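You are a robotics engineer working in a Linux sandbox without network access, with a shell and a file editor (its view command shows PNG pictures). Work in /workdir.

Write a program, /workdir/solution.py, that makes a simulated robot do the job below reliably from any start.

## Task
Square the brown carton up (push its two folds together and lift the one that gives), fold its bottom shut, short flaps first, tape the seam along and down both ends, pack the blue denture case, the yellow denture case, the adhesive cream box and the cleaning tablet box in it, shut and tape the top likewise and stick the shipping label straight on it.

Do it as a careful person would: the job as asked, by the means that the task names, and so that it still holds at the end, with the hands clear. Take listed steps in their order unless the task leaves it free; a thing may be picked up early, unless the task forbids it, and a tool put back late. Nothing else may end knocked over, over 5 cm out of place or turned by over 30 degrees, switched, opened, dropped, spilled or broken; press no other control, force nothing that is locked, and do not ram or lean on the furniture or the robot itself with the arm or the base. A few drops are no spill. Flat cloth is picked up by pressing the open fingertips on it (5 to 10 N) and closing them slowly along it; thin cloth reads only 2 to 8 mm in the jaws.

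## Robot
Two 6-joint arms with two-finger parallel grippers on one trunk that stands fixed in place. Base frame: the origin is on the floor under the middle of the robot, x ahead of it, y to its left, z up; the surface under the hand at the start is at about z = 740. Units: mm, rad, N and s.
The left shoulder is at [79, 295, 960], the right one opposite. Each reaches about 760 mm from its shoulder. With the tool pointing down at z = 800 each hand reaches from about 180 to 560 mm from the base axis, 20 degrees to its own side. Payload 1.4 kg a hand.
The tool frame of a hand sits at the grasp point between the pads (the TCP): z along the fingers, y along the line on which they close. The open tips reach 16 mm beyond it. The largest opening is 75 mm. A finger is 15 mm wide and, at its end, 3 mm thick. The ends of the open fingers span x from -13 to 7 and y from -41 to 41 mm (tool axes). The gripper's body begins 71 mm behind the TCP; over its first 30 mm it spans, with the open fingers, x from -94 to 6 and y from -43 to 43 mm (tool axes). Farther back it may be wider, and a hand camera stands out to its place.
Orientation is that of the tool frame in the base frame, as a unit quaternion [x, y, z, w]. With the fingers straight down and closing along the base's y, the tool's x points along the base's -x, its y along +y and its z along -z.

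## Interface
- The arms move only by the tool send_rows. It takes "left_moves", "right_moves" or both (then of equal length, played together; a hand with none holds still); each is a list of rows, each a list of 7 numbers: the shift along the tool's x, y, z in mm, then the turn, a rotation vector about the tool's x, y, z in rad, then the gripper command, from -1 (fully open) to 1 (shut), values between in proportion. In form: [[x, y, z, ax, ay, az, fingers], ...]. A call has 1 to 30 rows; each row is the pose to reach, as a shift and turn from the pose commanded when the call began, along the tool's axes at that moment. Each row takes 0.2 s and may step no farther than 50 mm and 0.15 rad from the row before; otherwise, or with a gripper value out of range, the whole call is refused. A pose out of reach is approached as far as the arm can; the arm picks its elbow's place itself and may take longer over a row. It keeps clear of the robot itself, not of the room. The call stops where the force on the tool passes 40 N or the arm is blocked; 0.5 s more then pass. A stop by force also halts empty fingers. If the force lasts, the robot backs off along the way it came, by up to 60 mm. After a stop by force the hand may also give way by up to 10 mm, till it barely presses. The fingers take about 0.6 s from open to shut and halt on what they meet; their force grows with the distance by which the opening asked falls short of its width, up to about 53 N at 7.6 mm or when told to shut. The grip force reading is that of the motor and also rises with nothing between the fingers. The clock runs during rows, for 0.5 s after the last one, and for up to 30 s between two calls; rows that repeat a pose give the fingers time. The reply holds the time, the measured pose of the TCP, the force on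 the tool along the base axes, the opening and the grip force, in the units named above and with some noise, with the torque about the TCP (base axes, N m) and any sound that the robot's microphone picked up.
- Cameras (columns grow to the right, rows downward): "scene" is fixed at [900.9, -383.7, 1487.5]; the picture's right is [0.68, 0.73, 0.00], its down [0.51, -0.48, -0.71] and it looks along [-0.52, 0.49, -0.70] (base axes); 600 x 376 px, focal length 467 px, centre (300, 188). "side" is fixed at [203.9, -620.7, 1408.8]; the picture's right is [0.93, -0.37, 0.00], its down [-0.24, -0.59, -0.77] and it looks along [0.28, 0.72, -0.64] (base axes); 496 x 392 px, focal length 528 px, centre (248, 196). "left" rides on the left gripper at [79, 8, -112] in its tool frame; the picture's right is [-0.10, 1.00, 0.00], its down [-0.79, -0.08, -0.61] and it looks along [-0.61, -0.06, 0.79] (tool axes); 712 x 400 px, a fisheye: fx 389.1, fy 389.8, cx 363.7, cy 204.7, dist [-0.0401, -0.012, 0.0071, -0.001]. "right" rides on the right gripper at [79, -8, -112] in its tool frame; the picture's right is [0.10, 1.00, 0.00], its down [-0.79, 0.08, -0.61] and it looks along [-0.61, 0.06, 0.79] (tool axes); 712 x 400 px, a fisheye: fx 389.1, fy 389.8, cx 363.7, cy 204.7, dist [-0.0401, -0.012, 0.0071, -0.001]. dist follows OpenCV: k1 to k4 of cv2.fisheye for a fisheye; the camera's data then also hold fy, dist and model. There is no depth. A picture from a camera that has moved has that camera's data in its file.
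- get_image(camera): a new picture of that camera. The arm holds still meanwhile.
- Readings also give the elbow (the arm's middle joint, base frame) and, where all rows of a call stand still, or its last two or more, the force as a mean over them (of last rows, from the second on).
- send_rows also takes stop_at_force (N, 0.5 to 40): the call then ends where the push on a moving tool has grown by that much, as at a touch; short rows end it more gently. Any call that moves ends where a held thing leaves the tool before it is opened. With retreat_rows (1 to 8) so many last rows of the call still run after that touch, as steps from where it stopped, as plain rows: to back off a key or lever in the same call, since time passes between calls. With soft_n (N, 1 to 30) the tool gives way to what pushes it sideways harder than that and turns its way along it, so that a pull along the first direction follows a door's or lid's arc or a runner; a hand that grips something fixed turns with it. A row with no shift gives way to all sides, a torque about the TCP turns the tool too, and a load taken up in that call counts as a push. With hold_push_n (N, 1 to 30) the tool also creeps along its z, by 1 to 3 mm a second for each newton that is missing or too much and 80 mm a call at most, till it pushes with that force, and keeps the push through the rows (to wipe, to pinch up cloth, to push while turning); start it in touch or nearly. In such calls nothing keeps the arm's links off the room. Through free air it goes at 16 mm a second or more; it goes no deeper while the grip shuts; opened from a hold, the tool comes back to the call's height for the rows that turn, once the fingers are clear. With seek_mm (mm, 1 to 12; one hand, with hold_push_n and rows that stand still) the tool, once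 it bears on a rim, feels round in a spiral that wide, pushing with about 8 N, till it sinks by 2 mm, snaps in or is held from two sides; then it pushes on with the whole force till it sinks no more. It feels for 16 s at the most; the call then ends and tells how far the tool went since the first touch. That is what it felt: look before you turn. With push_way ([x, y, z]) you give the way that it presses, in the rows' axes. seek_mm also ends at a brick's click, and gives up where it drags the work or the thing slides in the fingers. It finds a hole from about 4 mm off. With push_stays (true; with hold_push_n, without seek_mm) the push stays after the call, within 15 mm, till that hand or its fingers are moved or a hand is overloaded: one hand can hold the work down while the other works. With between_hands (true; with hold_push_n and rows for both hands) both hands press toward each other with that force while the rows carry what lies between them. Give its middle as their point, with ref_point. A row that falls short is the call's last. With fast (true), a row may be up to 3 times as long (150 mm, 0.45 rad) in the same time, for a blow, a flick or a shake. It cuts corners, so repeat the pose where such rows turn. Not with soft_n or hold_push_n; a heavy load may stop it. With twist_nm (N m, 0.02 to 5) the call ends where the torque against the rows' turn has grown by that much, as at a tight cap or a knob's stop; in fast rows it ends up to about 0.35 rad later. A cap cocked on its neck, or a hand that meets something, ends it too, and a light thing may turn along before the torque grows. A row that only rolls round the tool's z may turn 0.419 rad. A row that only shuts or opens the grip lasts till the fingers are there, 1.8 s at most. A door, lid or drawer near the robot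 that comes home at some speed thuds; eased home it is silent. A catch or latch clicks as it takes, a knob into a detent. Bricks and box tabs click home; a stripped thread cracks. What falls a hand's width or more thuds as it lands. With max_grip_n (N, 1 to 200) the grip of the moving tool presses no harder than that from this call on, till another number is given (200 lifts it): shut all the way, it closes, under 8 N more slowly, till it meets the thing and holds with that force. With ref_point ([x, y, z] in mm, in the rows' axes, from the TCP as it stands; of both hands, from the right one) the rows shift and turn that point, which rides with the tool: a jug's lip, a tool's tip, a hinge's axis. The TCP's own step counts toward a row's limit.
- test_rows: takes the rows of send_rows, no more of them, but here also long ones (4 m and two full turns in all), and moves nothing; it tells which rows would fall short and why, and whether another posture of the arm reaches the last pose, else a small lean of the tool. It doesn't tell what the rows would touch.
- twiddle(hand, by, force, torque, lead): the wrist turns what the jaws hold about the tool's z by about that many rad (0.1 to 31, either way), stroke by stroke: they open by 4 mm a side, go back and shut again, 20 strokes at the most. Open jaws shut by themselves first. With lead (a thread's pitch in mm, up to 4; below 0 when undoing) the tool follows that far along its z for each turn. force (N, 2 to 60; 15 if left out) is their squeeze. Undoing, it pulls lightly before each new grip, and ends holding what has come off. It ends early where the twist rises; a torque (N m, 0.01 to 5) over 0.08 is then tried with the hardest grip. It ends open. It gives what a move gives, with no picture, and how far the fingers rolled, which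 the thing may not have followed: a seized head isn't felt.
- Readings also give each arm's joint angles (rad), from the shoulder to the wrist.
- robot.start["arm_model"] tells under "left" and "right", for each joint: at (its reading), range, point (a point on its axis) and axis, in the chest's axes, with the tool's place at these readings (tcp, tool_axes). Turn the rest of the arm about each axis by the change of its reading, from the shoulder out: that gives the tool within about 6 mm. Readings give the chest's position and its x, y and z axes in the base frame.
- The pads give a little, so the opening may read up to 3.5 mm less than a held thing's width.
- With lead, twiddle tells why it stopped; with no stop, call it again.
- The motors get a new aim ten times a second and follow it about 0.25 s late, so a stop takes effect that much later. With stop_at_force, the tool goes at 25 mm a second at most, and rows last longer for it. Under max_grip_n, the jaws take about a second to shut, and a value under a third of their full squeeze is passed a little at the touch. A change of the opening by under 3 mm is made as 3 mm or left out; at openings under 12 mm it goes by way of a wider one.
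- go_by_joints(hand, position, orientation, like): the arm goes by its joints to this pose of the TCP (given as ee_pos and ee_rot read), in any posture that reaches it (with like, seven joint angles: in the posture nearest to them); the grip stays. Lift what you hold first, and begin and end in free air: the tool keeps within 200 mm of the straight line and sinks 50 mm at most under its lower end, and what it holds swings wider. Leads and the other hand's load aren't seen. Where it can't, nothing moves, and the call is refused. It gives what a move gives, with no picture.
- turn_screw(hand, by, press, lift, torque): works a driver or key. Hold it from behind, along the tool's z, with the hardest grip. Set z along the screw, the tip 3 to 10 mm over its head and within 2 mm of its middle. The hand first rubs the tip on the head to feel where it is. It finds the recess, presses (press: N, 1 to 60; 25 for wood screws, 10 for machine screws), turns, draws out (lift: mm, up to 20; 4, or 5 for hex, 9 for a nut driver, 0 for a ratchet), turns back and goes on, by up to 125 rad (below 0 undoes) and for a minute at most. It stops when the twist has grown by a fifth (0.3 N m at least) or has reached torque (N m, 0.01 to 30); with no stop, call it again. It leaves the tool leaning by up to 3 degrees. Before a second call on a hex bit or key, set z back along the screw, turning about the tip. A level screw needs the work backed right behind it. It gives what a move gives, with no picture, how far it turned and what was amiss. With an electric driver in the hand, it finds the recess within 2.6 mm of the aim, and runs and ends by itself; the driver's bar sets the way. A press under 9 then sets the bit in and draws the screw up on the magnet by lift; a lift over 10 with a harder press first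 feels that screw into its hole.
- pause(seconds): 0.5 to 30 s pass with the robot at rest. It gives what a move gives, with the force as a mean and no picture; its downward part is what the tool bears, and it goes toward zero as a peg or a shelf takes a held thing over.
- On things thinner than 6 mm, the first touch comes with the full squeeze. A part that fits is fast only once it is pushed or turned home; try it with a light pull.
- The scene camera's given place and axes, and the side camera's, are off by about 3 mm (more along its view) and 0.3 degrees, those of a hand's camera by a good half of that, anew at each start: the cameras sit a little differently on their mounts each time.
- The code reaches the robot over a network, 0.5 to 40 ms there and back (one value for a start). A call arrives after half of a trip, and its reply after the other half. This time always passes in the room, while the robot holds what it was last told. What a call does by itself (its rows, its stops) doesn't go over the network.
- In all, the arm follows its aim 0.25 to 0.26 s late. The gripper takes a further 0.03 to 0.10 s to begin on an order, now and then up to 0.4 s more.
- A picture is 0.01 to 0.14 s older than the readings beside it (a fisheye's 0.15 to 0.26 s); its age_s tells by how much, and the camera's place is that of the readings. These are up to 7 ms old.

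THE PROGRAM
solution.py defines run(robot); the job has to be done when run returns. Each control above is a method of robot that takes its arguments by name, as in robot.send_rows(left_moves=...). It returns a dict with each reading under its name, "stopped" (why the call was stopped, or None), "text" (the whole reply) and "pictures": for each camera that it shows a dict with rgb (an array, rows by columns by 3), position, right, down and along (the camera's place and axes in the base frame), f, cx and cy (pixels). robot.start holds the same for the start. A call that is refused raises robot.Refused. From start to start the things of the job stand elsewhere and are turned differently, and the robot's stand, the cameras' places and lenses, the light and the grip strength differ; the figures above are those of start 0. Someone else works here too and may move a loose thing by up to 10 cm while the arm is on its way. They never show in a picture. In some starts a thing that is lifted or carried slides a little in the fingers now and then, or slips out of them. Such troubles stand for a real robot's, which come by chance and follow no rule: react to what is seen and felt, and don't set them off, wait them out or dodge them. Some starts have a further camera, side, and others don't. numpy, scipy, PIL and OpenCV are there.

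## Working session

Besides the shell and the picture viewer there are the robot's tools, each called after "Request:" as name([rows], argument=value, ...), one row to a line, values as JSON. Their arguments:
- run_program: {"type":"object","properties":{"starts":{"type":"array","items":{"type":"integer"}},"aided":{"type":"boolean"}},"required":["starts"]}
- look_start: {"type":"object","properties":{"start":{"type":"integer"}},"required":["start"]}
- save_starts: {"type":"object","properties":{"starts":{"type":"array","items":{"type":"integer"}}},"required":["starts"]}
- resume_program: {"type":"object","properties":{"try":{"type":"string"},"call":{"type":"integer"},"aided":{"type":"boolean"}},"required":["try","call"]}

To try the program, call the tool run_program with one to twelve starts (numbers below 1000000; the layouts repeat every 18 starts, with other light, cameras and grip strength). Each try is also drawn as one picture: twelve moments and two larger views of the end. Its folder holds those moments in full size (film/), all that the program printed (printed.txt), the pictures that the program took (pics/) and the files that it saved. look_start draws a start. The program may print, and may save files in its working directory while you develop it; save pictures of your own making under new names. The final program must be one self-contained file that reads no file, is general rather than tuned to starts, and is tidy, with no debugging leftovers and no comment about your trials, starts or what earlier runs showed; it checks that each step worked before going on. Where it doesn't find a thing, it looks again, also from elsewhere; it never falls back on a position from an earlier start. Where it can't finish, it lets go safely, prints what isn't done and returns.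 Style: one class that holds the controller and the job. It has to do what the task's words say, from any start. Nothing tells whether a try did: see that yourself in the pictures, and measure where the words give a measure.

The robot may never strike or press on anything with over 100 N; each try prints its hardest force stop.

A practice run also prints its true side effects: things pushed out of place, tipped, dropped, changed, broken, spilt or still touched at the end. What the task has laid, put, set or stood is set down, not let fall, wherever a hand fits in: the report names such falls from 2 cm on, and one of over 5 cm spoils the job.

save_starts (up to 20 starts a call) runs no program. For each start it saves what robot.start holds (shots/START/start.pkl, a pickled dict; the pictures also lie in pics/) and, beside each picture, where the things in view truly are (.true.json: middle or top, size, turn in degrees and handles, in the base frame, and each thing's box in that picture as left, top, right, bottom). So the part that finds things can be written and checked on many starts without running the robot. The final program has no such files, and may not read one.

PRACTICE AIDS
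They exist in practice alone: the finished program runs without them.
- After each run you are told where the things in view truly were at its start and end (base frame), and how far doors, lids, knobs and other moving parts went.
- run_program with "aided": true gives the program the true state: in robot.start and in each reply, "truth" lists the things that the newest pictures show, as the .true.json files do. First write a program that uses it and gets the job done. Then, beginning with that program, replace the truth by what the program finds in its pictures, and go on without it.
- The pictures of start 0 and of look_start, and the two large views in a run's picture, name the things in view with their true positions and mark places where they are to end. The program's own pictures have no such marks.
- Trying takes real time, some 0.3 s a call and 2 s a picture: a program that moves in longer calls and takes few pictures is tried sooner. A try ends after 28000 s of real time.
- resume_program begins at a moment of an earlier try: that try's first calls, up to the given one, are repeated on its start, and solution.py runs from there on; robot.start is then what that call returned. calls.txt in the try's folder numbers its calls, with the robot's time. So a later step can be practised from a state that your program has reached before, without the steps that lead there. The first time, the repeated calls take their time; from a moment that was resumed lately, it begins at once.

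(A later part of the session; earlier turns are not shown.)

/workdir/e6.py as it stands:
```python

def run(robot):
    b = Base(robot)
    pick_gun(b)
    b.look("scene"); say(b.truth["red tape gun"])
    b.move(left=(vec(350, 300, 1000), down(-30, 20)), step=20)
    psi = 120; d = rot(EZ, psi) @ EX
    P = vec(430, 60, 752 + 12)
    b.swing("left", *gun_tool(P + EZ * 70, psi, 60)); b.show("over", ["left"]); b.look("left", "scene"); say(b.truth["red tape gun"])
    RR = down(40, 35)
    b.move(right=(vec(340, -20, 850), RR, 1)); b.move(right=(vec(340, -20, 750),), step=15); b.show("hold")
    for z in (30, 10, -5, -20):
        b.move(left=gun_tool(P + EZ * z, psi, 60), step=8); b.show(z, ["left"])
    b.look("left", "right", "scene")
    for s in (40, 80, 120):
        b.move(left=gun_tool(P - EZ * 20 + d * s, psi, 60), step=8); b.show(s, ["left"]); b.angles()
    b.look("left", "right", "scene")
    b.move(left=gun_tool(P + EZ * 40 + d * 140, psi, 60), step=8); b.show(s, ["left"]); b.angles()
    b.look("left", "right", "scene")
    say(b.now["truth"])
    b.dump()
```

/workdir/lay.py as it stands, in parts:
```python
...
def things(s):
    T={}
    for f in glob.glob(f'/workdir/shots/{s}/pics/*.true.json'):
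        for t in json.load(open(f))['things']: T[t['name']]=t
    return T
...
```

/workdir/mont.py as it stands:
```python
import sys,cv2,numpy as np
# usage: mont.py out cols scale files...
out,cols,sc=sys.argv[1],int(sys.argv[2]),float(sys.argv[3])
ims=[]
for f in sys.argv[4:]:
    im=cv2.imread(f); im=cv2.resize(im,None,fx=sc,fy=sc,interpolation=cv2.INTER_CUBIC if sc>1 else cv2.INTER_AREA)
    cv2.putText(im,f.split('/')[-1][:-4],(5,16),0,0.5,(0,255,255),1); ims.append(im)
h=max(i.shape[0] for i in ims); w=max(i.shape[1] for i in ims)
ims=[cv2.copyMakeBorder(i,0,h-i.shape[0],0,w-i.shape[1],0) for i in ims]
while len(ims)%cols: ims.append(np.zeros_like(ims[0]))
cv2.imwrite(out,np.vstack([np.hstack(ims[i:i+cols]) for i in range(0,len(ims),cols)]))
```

```bash
cd /workdir; R=$(ls -d runs/* | tail -1); cut -c1-260 $R/dbg.txt; python3 mont.py v/a.png 3 0.85 $(ls $R/pics/*.png | grep -v 000_ | tail -12)
```

```text
above l t 3.8 p [354.1 370.5 793.5] err [0.3 1.4 2.8] [ 0.5 -0.3  0.3] F [-0.4, -0.3, 1.0] op 49.0 0.0 
at l t 5.1 p [361.4 371.9 761.3] err [-4.6  0.3  1.3] [0.3 0.3 0.1] F [-2.1, -2.1, 1.6] op 49.0 0.1 
shut l t 6.7 p [362.4 373.1 761. ] err [-3.6  1.5  1. ] [0.4 0.3 0.4] F [-2.9, 0.5, 1.8] op 21.9 50.2 
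up l t 9.2 p [344.3 367.9 843.2] err [-21.7  -3.7 -16.8] [-1.2  5.2  0.5] F [0.2, -0.2, -5.8] op 21.9 50.1 
{'name': 'red tape gun', 'centre': [401.0, 384.0, 846.0], 'size': [307.0, 125.0, 58.0], 'yaw': 10.0, 'tilt': 4, 'foot_top_z': [804.0, 888.0], 'handles': [[313.0, 350.0, 853.0]]}
{'name': 'red tape gun', 'centre': [401.0, 384.0, 846.0], 'size': [307.0, 125.0, 58.0], 'yaw': 10.0, 'tilt': 4, 'foot_top_z': [804.0, 888.0], 'handles': [[313.0, 350.0, 853.0]]}
over l t 16.1 p [ 401.2  125.  1002. ] err [ -1.2  -0.8 -18.6] [ 2.6  5.5 -1.7] F [-0.8, -0.5, -1.8] op 21.9 50.5 
{'name': 'red tape gun', 'centre': [413.0, 83.0, 949.0], 'size': [307.0, 125.0, 58.0], 'yaw': -74.0, 'tilt': 85, 'foot_top_z': [781.0, 1116.0], 'handles': [[394.0, 135.0, 1026.0]]}
TEXT right hand out of reach, approached as far as the arm can: row 15 (row 15: the arm would meet the other arm; short by 31.0 mm and 0.07 rad)
STOPPED None
TEXT right hand out of reach, approached as far as the arm can: row 6 (row 6: the arm would meet the other arm; short by 15.0 mm and 0.0 rad)
STOPPED None
hold l t 21.4 p [ 401.5  124.3 1002.5] err [ -0.9  -1.5 -18.1] [ 2.7  5.1 -2. ] F [0.0, 0.4, -2.7] op 21.9 49.6 
hold r t 21.4 p [342.5 -28.4 797.7] err [0. 0. 0.] [0. 0. 0.] F [0.3, -0.5, 1.9] op 0.0 34.8 
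30 l t 22.9 p [401.7 123.7 966.6] err [ -0.7  -2.1 -14. ] [ 2.2  4.4 -1.9] F [-0.2, -1.5, 0.0] op 21.9 50.2 
TEXT left hand out of reach, approached as far as the arm can: row 2 (row 2: the arm would meet the other arm; short by 10.0 mm and 0.0 rad)
STOPPED None
10 l t 23.8 p [402.  123.9 965.2] err [0. 0. 0.] [0. 0. 0.] F [-0.1, -0.4, -2.1] op 21.9 50.1 
TEXT left hand out of reach, approached as far as the arm can: row 1 (row 1: the arm would meet the other arm; short by 6.0 mm and 0.035 rad)
STOPPED None
-5 l t 24.5 p [402.  123.9 965.3] err [0. 0. 0.] [0. 0. 0.] F [-0.7, -0.7, -0.9] op 21.9 50.3 
TEXT left hand out of reach, approached as far as the arm can: row 1 (row 1: the arm would meet the other arm; short by 7.0 mm and 0.017 rad)
STOPPED None
-20 l t 25.2 p [402.  123.9 965.3] err [0. 0. 0.] [0. 0. 0.] F [0.3, 0.2, -0.1] op 21.9 50.0 
40 l t 27.2 p [385.6 154.  947.5] err [ 3.2 -6.5 16.9] [-5.8 -5.7  1.5] F [-0.3, -2.1, 2.7] op 21.9 50.4 
 bbf=0  btf=0  bw=178  lbf=0  ltf=0  lw=2  rbf=0  rtf=0  rw=2 ('in', [348.0, 175.0, 817.0], -86.0)
80 l t 28.9 p [365.9 187.6 945.4] err [ 3.5 -7.5 14.8] [-7.1 -7.1  2.1] F [-0.3, -2.9, 0.9] op 21.9 49.8 
 bbf=0  btf=0  bw=178  Fbf=0  lbf=0  lw=2  rbf=0  rtf=0  rw=2 ('in', [348.0, 178.0, 813.0], -86.0)
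120 l t 30.4 p [344.3 222.6 943.9] err [ 1.9 -7.2 13.3] [-7.6 -7.7  2.8] F [0.4, -2.6, -0.2] op 21.9 49.7 
 bbf=0  btf=0  bw=178  Fbf=0  lbf=0  lw=2  rbf=0  rtf=0  rw=2 ('in', [348.0, 178.0, 813.0], -86.0)
120 l t 32.6 p [325.7 246.3 979. ] err [ -6.7  -0.7 -11.6] [2.1 0.3 0.5] F [0.3, -1.9, -6.3] op 21.9 50.2 
 bbf=0  btf=0  bw=178  Fbf=0  lbf=0  lw=2  rbf=0  rtf=0  rw=2 ('in', [348.0, 178.0, 813.0], -86.0)
[{'name': 'blue denture case', 'centre': [568.0, 219.0, 758.0], 'size': [78.0, 58.0, 36.0], 'yaw': -82.0, 'tilt': 0, 'foot_top_z': [740.0, 776.0]}, {'name': 'brown carton inside', 'top': [348.0, 178.0, 813.0], 'size': [178.0, 128.0], 'yaw': -86.0}, {'name': 'y
```

View /workdir/v/a.png

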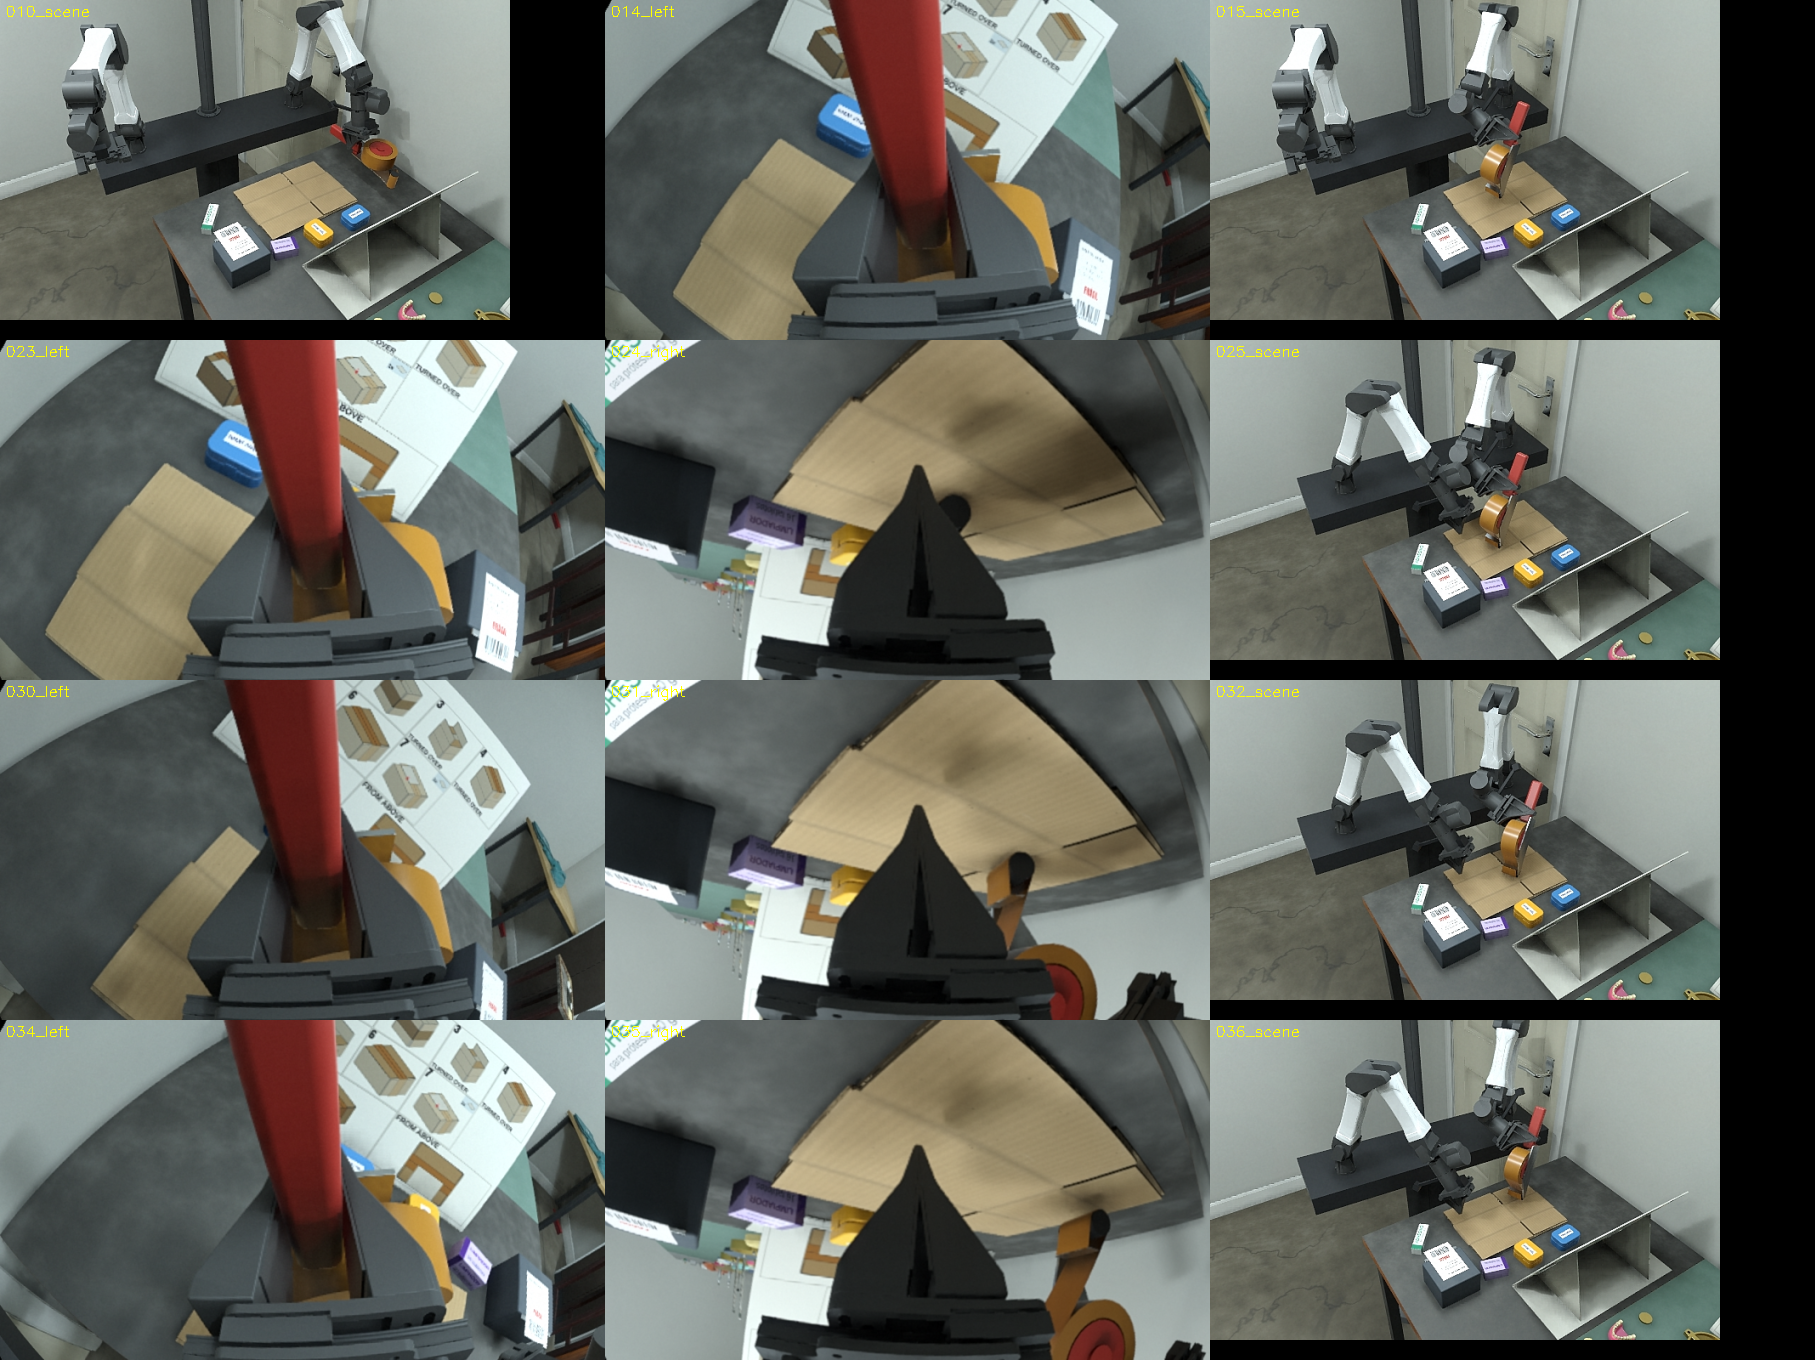

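```bash
cd /workdir && ls && ls src runs && cat b.sh && cat src/base.py
```

```text
__pycache__
b.sh
cal.pkl
dbg.txt
e1.py
e2.py
e3.py
e4.py
e5.py
e6.py
kin.py
lay.py
mont.py
pics
runs
shots
solution.py
src
start0
t_cal.py
t_cal2.py
t_cam.py
t_grip.py
t_gun.py
t_ik.py
t_reach.py
t_rect.py
v
runs:
002_start5
003_start5
003_start8
004_start5
005_start5
006_start5
007_start15
008_start5

src:
base.py
gun.py
#!/bin/bash
cd /workdir; cat src/base.py "$@" > solution.py; python3 -m py_compile solution.py
import json, pickle
import cv2
import numpy as np
from scipy.spatial.transform import Rotation as Rot

np.set_printoptions(precision=2, suppress=True, linewidth=200)
HANDS = ("left", "right")
SIDE = {"left": 1.0, "right": -1.0}
EX, EY, EZ = np.eye(3)
TABLE = 740.0
Q_MIN = np.array([-2.583, -1.536, 0.035, -1.536, 0.035, -2.059])
Q_MAX = np.array([3.019, 2.059, 3.054, 1.536, 3.107, 2.059])
rad, deg = np.radians, np.degrees


def vec(*a):
    return np.array(a, float)


def unit(v):
    v = np.asarray(v, float)
    return v / np.linalg.norm(v)


def rot(axis, degrees):
    return Rot.from_rotvec(unit(axis) * rad(degrees)).as_matrix()


def rotvec(R):
    return Rot.from_matrix(R).as_rotvec()


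def frame(z, y):
    z = unit(z)
    y = unit(np.asarray(y, float) - z * np.dot(y, z))
    return np.column_stack([np.cross(y, z), y, z])


DOWN = frame(-EZ, EY)


def down(yaw=0.0, pitch=0.0, roll=0.0):
    """yaw about the vertical, pitch: fingers lean forward, roll about the fingers (anticlockwise from above)."""
    return rot(EZ, yaw) @ rot(EY, -pitch) @ rot(EZ, roll) @ DOWN


def fk(hand, q):
    s = SIDE[hand]
    B = rot(EZ, -s * deg(q[0]))
    pts = [vec(60, 300 * s, 960) + B @ vec(20, 0, 0)]
    A = B @ rot(EY, deg(q[1]))
    pts.append(pts[-1] + A @ vec(0, 0, 264))
    A = A @ rot(EY, deg(q[2]))
    pts.append(pts[-1] + A @ vec(-60, 0, 245))
    A = A @ rot(EY, deg(q[3]))
    pts.append(pts[-1] + A @ vec(0, 0, 74))
    R = A @ rot(EX, -s * (deg(q[4]) - 90)) @ rot(EZ, -s * deg(q[5]))
    return pts[-1] + R @ vec(44, 0, 166.3), R, pts


def ik(hand, p, R):
    """Joint angles and the margin (rad) to the nearest joint limit; negative when out of reach."""
    s = SIDE[hand]
    w = p - R @ vec(44, 0, 166.3) - vec(60, 300 * s, 960)
    a = np.arctan2(w[1], w[0])
    M = rot(EZ, -deg(a)) @ R
    phi = np.arctan2(M[0, 2], M[2, 2])
    if phi < -0.5:
        phi += 2 * np.pi
    b = np.arcsin(np.clip(-M[1, 2], -1, 1))
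    N = (rot(EY, deg(phi)) @ rot(EX, deg(b))).T @ M
    r = np.hypot(w[0], w[1]) - 20 - 74 * np.sin(phi)
    h = w[2] - 74 * np.cos(phi)
    fore = np.hypot(245, 60)
    d = np.hypot(r, h)
    c = (d * d - 264 ** 2 - fore ** 2) / (2 * 264 * fore)
    e = np.arccos(np.clip(c, -1, 1))
    q2 = np.arctan2(r, h) - np.arctan2(fore * np.sin(e), 264 + fore * np.cos(e))
    q3 = e + np.arctan2(60, 245)
    q = vec(-s * a, q2, q3, phi - q2 - q3, np.pi / 2 - s * b, -s * np.arctan2(N[1, 0], N[0, 0]))
    margin = min(np.min(q - Q_MIN), np.min(Q_MAX - q), (264 + fore - d) / 100)
    return q, margin


def project(pic, pts):
    pts = np.asarray(pts, float)
    d = pts - pic["position"]
    x, y, z = d @ pic["right"], d @ pic["down"], d @ pic["along"]
    if pic.get("model") == "fisheye":
        r = np.hypot(x, y) + 1e-9
        t = np.arctan2(r, z)
        k = pic["dist"]
        g = t * (1 + k[0] * t ** 2 + k[1] * t ** 4 + k[2] * t ** 6 + k[3] * t ** 8) / r
    else:
        g = 1 / np.maximum(z, 1e-6)
    return np.stack([pic["cx"] + pic["f"] * x * g, pic["cy"] + pic.get("fy", pic["f"]) * y * g], -1)


def rays(pic, px):
    px = np.asarray(px, float)
    x, y = (px[..., 0] - pic["cx"]) / pic["f"], (px[..., 1] - pic["cy"]) / pic.get("fy", pic["f"])
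    z = np.ones_like(x)
    if pic.get("model") == "fisheye":
        r = np.hypot(x, y) + 1e-9
        t, k = r.copy(), pic["dist"]
        for _ in range(8):
            t = r / (1 + k[0] * t ** 2 + k[1] * t ** 4 + k[2] * t ** 6 + k[3] * t ** 8)
        x, y, z = x / r * np.sin(t), y / r * np.sin(t), np.cos(t)
    d = x[..., None] * pic["right"] + y[..., None] * pic["down"] + z[..., None] * pic["along"]
    return d / np.linalg.norm(d, axis=-1, keepdims=True)


def on_plane(pic, px, z):
    d = rays(pic, px)
    return pic["position"] + d * ((z - pic["position"][2]) / d[..., 2])[..., None]


def error(hand, p, R):
    """Shift and turn from the pose that the motors read to the true one."""
    s = SIDE[hand]
    w = p - R @ vec(44, 0, 166.3) - vec(60, 300 * s, 960)
    B = rot(EZ, deg(np.arctan2(w[1], w[0])))
    return B @ vec(0, 8 * s, -3), B @ rot(EY, 3.0) @ B.T


def to_true(hand, p, R):
    d, D = error(hand, p, R)
    return p + d, D @ R


def to_read(hand, p, R):
    a, A = p, R
    for _ in range(3):
        d, D = error(hand, a, A)
        a, A = p - d, D.T @ R
    return a, A


DBG = open("dbg.txt", "w")


def say(*a):
    print(*a, file=DBG, flush=True)


class Base:
    def __init__(self, robot):
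        self.robot = robot
        self.truth = {}
        self.log = []
        self.moves = []
        self.now = {}
        self.take(robot.start)
        self.cmd = {h: self.read(h) for h in HANDS}
        self.goal = {h: self.pose(h) for h in HANDS}
        self.grip = {h: 1 - 2 * min(self.now[h + "_opening"], 75) / 75 for h in HANDS}

    def take(self, reply):
        self.now = {**self.now, **reply}
        for t in reply.get("truth") or []:
            self.truth[t["name"].replace("brown carton ", "")] = t
        return reply

    def read(self, h):
        return vec(*self.now[h + "_ee_pos"]), Rot.from_quat(self.now[h + "_ee_rot"]).as_matrix()

    def pose(self, h):
        return to_true(h, *self.read(h))

    def look(self, *cameras, tag=""):
        for camera in cameras:
            r = self.take(self.robot.get_image(camera=camera))
            self.log.append((tag, camera, self.now))
        return r["pictures"][camera]

    def dump(self):
        pickle.dump(self.log, open("log.pkl", "wb"))
        pickle.dump(self.moves, open("moves.pkl", "wb"))

    def show(self, tag, hands=HANDS):
        for h in hands:
            p, R = self.pose(h)
            say(tag, h[0], "t", self.now["time"], "p", p.round(1), "err", (p - self.goal[h][0]).round(1), deg(rotvec(R @ self.goal[h][1].T)).round(1), "F", self.now[h + "_contact_force"],
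                "op", self.now[h + "_opening"], self.now[h + "_grip_force"], self.now["stopped"] or "")

    def angles(self, tag=""):
        fresh = {t["name"].replace("brown carton ", ""): t for t in self.now.get("truth") or []}
        say(tag, "  ".join("".join(w[0] for w in n.split()).replace("fb", "Fb").replace("ft", "Ft") + "=%d" % t["now"] for n, t in sorted(fresh.items()) if "now" in t and "door" not in n),
            *[(t["centre"], t["yaw"], t["tilt"]) for n, t in fresh.items() if n == "brown carton"], *[("in", t["top"], t["yaw"]) for n, t in fresh.items() if n == "inside"])

    def swing(self, h, p, R, g=None, **kw):
        """Goes to a pose along a straight line in joint space."""
        q0, q1 = ik(h, *self.goal[h])[0], ik(h, p, R)[0]
        n = int(np.max(np.abs(q1 - q0)) / 0.08) + 1
        return self.move(**{h: [(*fk(h, q0 + (q1 - q0) * k / n)[:2], g) for k in range(1, n + 1)]}, **kw)

    def settle(self, h, rounds=2):
        p, R = self.goal[h]
        for _ in range(rounds):
            a, A = self.pose(h)
            self.move(**{h: (self.goal[h][0] + 0.9 * (p - a), R @ A.T @ self.goal[h][1])})

    def move(self, left=None, right=None, step=30.0, turn=0.14, **opts):
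        """Each hand gets a list of waypoints (p, R, grip); None keeps the former value."""
        ways = {h: ([w] if isinstance(w, tuple) else w) for h, w in (("left", left), ("right", right)) if w is not None}
        last = {h: (*self.goal[h], self.grip[h]) for h in ways}
        rows = {h: [] for h in ways}
        for i in range(max(len(w) for w in ways.values())):
            goal, n = {}, 1
            for h, w in ways.items():
                g = tuple(w[min(i, len(w) - 1)]) + (None, None)
                goal[h] = tuple(b if a is None else a for a, b in zip(g[:3], last[h]))
                n = max(n, np.linalg.norm(goal[h][0] - last[h][0]) / step, np.linalg.norm(rotvec(last[h][1].T @ goal[h][1])) / turn)
            n = int(np.ceil(n - 1e-6))
            for h in ways:
                (p0, R0, _), (p1, R1, g) = last[h], goal[h]
                w = rotvec(R0.T @ R1)
                rows[h] += [(p0 + (p1 - p0) * k / n, R0 @ Rot.from_rotvec(w * k / n).as_matrix(), g) for k in range(1, n + 1)]
                last[h] = goal[h]
        total = len(next(iter(rows.values())))
        size = int(np.ceil(total / np.ceil(total / 30)))
        for h in rows:
            m = min(ik(h, *to_read(h, p, R))[1] for p, R, g in rows[h])
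            if m < 0:
                say("OUT OF REACH", h, m, deg(ik(h, *to_read(h, *rows[h][-1][:2]))[0]))
        for i in range(0, total, size):
            args = {}
            for h in rows:
                p0, R0 = self.cmd[h]
                args[h + "_moves"] = [[*map(float, R0.T @ (a - p0)), *map(float, rotvec(R0.T @ A)), float(g)] for p, R, g in rows[h][i:i + size] for a, A in [to_read(h, p, R)]]
            before = dict(self.cmd)
            self.take(self.robot.send_rows(**args, **opts))
            for h in rows:
                p, R, self.grip[h] = rows[h][i:i + size][-1]
                self.goal[h], self.cmd[h] = (p, R), to_read(h, p, R)
            self.moves.append((before, dict(self.cmd), args, opts, {k: v for k, v in self.now.items() if k not in ("pictures", "arm_model")}))
            extra = [l for l in self.now["text"].split("\n") if not l.startswith(("time", "left_", "right_", "chest", "left joints", "right joints"))]
            if extra:
                say("TEXT", *extra)
            if self.now["stopped"] or "out of reach" in self.now["text"]:
                say("STOPPED", self.now["stopped"])
                for h in rows:
                    self.cmd[h], self.goal[h] = self.read(h), self.pose(h)
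                return False
        return True


def truepic(r, cam):
    pic = dict(r["pictures"][cam])
    if cam in HANDS:
        pr, Rr = vec(*r[cam + "_ee_pos"]), Rot.from_quat(r[cam + "_ee_rot"]).as_matrix()
        d, D = error(cam, pr, Rr)
        pic["position"] = pr + d + D @ (pic["position"] - pr)
        for k in ("right", "down", "along"):
            pic[k] = D @ pic[k]
    return pic
```

```bash
cd /workdir && cat src/gun.py src/e3.py src/e6.py 2>/dev/null; cat mont.py lay.py; ls start0/pics
```

```text
GAM, GA = 20, -55
def gun_tool(P, psi, al):
    d = rot(EZ, psi) @ EX; a = -(d * np.cos(rad(al)) + EZ * np.sin(rad(al))); b = -d * np.sin(rad(al)) + EZ * np.cos(rad(al)); c = np.cross(a, b)
    R = frame(-c * np.cos(rad(GAM)) + a * np.sin(rad(GAM)), b)
    return P + a * (GA - 142) + b * (-15 + 47) - c * 9, R


def pick_gun(b):
    g = b.truth["red tape gun"]
    G = rot(EZ, g["yaw"]); c = vec(*g["centre"])
    R = down(g["yaw"], GAM); p = c + G @ vec(GA, -15, -9)
    b.move(left=(p - R[:, 2] * 90, R, -0.3))
    b.move(left=(p - R[:, 2] * 35,), step=15); b.settle("left", 1); b.show("above", ["left"]); b.look("left")
    b.move(left=(p,), step=10); b.show("at", ["left"])
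    b.move(left=[(None, None, 1)] * 4); b.show("shut", ["left"])
    b.move(left=(p + EZ * 100,), step=10); b.show("up", ["left"]); b.look("left"); say(b.truth["red tape gun"])
import sys,cv2,numpy as np
# usage: mont.py out cols scale files...
out,cols,sc=sys.argv[1],int(sys.argv[2]),float(sys.argv[3])
ims=[]
for f in sys.argv[4:]:
    im=cv2.imread(f); im=cv2.resize(im,None,fx=sc,fy=sc,interpolation=cv2.INTER_CUBIC if sc>1 else cv2.INTER_AREA)
    cv2.putText(im,f.split('/')[-1][:-4],(5,16),0,0.5,(0,255,255),1); ims.append(im)
h=max(i.shape[0] for i in ims); w=max(i.shape[1] for i in ims)
ims=[cv2.copyMakeBorder(i,0,h-i.shape[0],0,w-i.shape[1],0) for i in ims]
while len(ims)%cols: ims.append(np.zeros_like(ims[0]))
cv2.imwrite(out,np.vstack([np.hstack(ims[i:i+cols]) for i in range(0,len(ims),cols)]))
import json,glob,pickle,numpy as np
def things(s):
    T={}
    for f in glob.glob(f'/workdir/shots/{s}/pics/*.true.json'):
        for t in json.load(open(f))['things']: T[t['name']]=t
    return T
if __name__=='__main__':
  for s in range(18):
    T=things(s); st=pickle.load(open(f'shots/{s}/start.pkl','rb'))
    f=lambda n:(f"{T[n]['centre'][0]:4.0f},{T[n]['centre'][1]:4.0f},{T[n]['yaw']:4.0f}" if n in T else '     --       ')
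    lw=T['brown carton left wall']; a=np.array(lw['axis']); yaw=np.degrees(np.arctan2(-a[1],-a[0]))
    p=np.array(lw['pivot']); d=np.array([a[1],-a[0],0]); c=p-25*d
    print(f"{s:2d} carton {c[0]:4.0f},{c[1]:4.0f},{yaw:4.0f} gun {f('red tape gun')} lab {f('shipping label')} blue {f('blue denture case')} yel {f('yellow denture case')} crm {f('adhesive cream box')} tab {f('cleaning tablet box')}", 'side' in st['pictures'], st['pictures']['scene']['position'].round(), st['left_ee_pos'], st['right_ee_pos'])
000_left.json
000_left.png
000_right.json
000_right.png
000_scene.json
000_scene.png
000_side.json
000_side.png
```

View /workdir/start0/pics/000_scene.png

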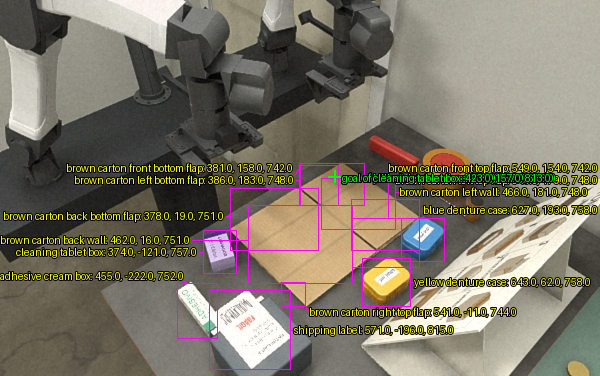

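```bash
cd /workdir && cat e3.py e6.py; ls shots/5/pics; python3 -c "
import json
from lay import things
for n,t in things(5).items(): print(json.dumps(t))
"; ls runs/008_start5 runs/008_start5/pics runs/008_start5/film; cat runs/008_start5/printed.txt | head -30; ls v
```

```text
def flatframe(T):
    lw, bw = T["left wall"], T["back wall"]
    v = vec(*lw["centre"]) - vec(*bw["pivot"]); v[2] = 0; v = unit(v); u = np.cross(v, EZ)
    c = vec(*lw["pivot"]) - 25 * v; c[2] = TABLE
    return c, u, v


def run(robot):
    b = Base(robot)
    c, u, v = flatframe(b.truth)
    yaw = deg(np.arctan2(u[1], u[0]))
    RL = rot(u, -25) @ down(yaw, 15)
    RR = rot(u, 20) @ down(yaw, 25)
    tip = lambda p, R: p - R @ vec(0, 0, 16)
    b.move(left=(tip(c + v * 185 + EZ * 100, RL), RL, 1), right=(tip(c - v * 185 + EZ * 100, RR), RR, 1))
    for z in (15, 5, -5):
        b.move(left=(tip(c + v * 180 + EZ * z, RL),), right=(tip(c - v * 180 + EZ * z, RR),), step=15); b.show(z)
    b.look("left", "right", "side")
    for y in (165, 155):
        b.move(left=(tip(c + v * y - EZ * 3, RL),), right=(tip(c - v * y - EZ * 3, RR),), step=5); b.show(y); b.angles()
    for a in (5, 10, 20, 30, 45, 60, 90, 120):
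        p = c - v * 25 + 132 * (-v * np.cos(rad(a)) + EZ * np.sin(rad(a)))
        b.move(right=(tip(p, RR),), step=8); b.show(a); b.angles()
        if a in (20, 60, 120):
            b.look("side")
    for a in (100, 80, 60, 40, 20):
        p = c - v * 25 + 132 * (-v * np.cos(rad(a)) + EZ * np.sin(rad(a)))
        b.move(right=(tip(p, RR),), step=12); b.show(a, ["right"]); b.angles()
    b.look("side")
    b.dump()

def run(robot):
    b = Base(robot)
    pick_gun(b)
    b.look("scene"); say(b.truth["red tape gun"])
    b.move(left=(vec(350, 300, 1000), down(-30, 20)), step=20)
    psi = 120; d = rot(EZ, psi) @ EX
    P = vec(430, 60, 752 + 12)
    b.swing("left", *gun_tool(P + EZ * 70, psi, 60)); b.show("over", ["left"]); b.look("left", "scene"); say(b.truth["red tape gun"])
    RR = down(40, 35)
    b.move(right=(vec(340, -20, 850), RR, 1)); b.move(right=(vec(340, -20, 750),), step=15); b.show("hold")
    for z in (30, 10, -5, -20):
        b.move(left=gun_tool(P + EZ * z, psi, 60), step=8); b.show(z, ["left"])
    b.look("left", "right", "scene")
    for s in (40, 80, 120):
        b.move(left=gun_tool(P - EZ * 20 + d * s, psi, 60), step=8); b.show(s, ["left"]); b.angles()
    b.look("left", "right", "scene")
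    b.move(left=gun_tool(P + EZ * 40 + d * 140, psi, 60), step=8); b.show(s, ["left"]); b.angles()
    b.look("left", "right", "scene")
    say(b.now["truth"])
    b.dump()
000_left.json
000_left.png
000_left.true.json
000_right.json
000_right.png
000_right.true.json
000_scene.json
000_scene.png
000_scene.true.json
000_side.json
000_side.png
000_side.true.json
{"name": "blue denture case", "centre": [568.0, 219.0, 758.0], "size": [78.0, 58.0, 36.0], "yaw": -82.0, "tilt": 0, "foot_top_z": [740.0, 776.0], "box": [341, 236, 417, 300]}
{"name": "brown carton inside", "top": [348.0, 178.0, 813.0], "size": [178.0, 128.0], "yaw": -86.0}
{"name": "yellow denture case", "centre": [569.0, 84.0, 758.0], "size": [78.0, 58.0, 36.0], "yaw": 11.0, "tilt": 0, "foot_top_z": [740.0, 776.0], "box": [275, 244, 297, 307]}
{"name": "adhesive cream box", "centre": [366.0, -171.0, 752.0], "size": [105.0, 30.0, 24.0], "yaw": 144.0, "tilt": 0, "foot_top_z": [740.0, 764.0], "box": [27, 100, 61, 192]}
{"name": "cleaning tablet box", "centre": [573.0, -31.0, 757.0], "size": [70.0, 45.0, 34.0], "yaw": -102.0, "tilt": 0, "foot_top_z": [740.0, 774.0], "box": [148, 253, 187, 293]}
{"name": "shipping label", "centre": [530.0, -160.0, 815.0], "size": [76.0, 114.0, 0.0], "yaw": -86.0, "tilt": 0, "foot_top_z": [814.0, 816.0], "box": [40, 245, 119, 321]}
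{"name": "brown carton left bottom flap", "centre": [308.0, 200.0, 748.0], "handles": [[283.0, 176.0, 749.0]], "moves": "turns", "axis": [0.07, -1.0, 0.03], "pivot": [344.0, 203.0, 748.0], "now": 0.0, "shut_open": [90.0, 0.0], "box": [240, -23, 422, 85]}
{"name": "brown carton left wall", "centre": [388.0, 206.0, 748.0], "moves": "turns", "axis": [-1.0, -0.07, 0.0], "pivot": [393.0, 136.0, 749.0], "now": 2.0, "shut_open": [90.0, 0.0], "box": [261, 55, 434, 171]}
{"name": "brown carton front bottom flap", "centre": [306.0, 175.0, 742.0], "handles": [[277.0, 203.0, 742.0]], "moves": "turns", "axis": [-0.07, 1.0, 0.0], "pivot": [342.0, 177.0, 742.0], "now": 0.0, "shut_open": [90.0, 0.0], "box": [192, -28, 415, 84]}
{"name": "brown carton left top flap", "centre": [468.0, 211.0, 748.0], "handles": [[495.0, 213.0, 748.0]], "moves": "turns", "axis": [-0.07, 1.0, -0.03], "pivot": [432.0, 209.0, 748.0], "now": 0.0, "shut_open": [90.0, 0.0], "box": [290, 148, 434, 229]}
{"name": "brown carton front top flap", "centre": [474.0, 187.0, 742.0], "handles": [[501.0, 189.0, 742.0]], "moves": "turns", "axis": [0.07, -1.0, 0.0], "pivot": [438.0, 184.0, 742.0], "now": 0.0, "shut_open": [90.0, 0.0], "box": [287, 170, 427, 227]}
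{"name": "brown carton back bottom flap", "centre": [316.0, 35.0, 751.0], "handles": [[291.0, 3.0, 751.0]], "moves": "turns", "axis": [0.07, -1.0, 0.0], "pivot": [352.0, 38.0, 751.0], "now": 0.0, "shut_open": [90.0, 0.0], "box": [73, 0, 267, 129]}
{"name": "brown carton back wall", "centre": [400.0, 41.0, 751.0], "moves": "turns", "axis": [-1.0, -0.07, 0.0], "pivot": [407.0, -54.0, 749.0], "now": 178.0, "shut_open": [90.0, 0.0], "box": [98, 76, 293, 202]}
{"name": "red tape gun", "centre": [418.0, 395.0, 769.0], "size": [307.0, 125.0, 58.0], "yaw": 9.0, "tilt": 0, "foot_top_z": [740.0, 798.0], "handles": [[329.0, 364.0, 769.0]], "box": [488, -23, 616, 239]}
{"name": "brown carton right bottom flap", "centre": [322.0, 10.0, 744.0], "handles": [[293.0, 31.0, 743.0]], "moves": "turns", "axis": [-0.07, 1.0, -0.03], "pivot": [358.0, 13.0, 744.0], "now": -0.0, "shut_open": [90.0, 0.0]}
{"name": "brown carton right wall", "centre": [402.0, 16.0, 744.0], "moves": "turns", "axis": [-1.0, -0.07, 0.0], "pivot": [397.0, 86.0, 743.0], "now": 2.0, "shut_open": [90.0, 0.0]}
runs/008_start5:
calls.txt
dbg.txt
film
film.png
log.pkl
moves.pkl
pics
printed.txt
solution.py

runs/008_start5/film:
00_0s.png
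01_5s.png
02_9s.png
03_16s.png
04_16s.png
05_21s.png
06_21s.png
07_25s.png
08_30s.png
09_30s.png
10_33s.png
11_33s.png

runs/008_start5/pics:
000_left.json
000_left.png
000_right.json
000_right.png
000_scene.json
000_scene.png
000_side.json
000_side.png
004_left.json
004_left.png
009_left.json
009_left.png
010_scene.json
010_scene.png
014_left.json
014_left.png
015_scene.json
015_scene.png
023_left.json
023_left.png
024_right.json
024_right.png
025_scene.json
025_scene.png
030_left.json
030_left.png
031_right.json
031_right.png
032_scene.json
032_scene.png
034_left.json
034_left.png
035_right.json
035_right.png
036_scene.json
036_scene.png
a.png
all0.png
all1.png
left.png
right.png
scene.png
side.png
```

```bash
cd /workdir && ls v pics | head -80; python3 mont.py v/a.png 2 1.3 runs/008_start5/pics/004_left.png runs/008_start5/pics/009_left.png runs/008_start5/pics/023_left.png runs/008_start5/pics/030_left.png
```

```text
pics:

v:
a.png
all0.png
all1.png
left.png
right.png
scene.png
side.png
```

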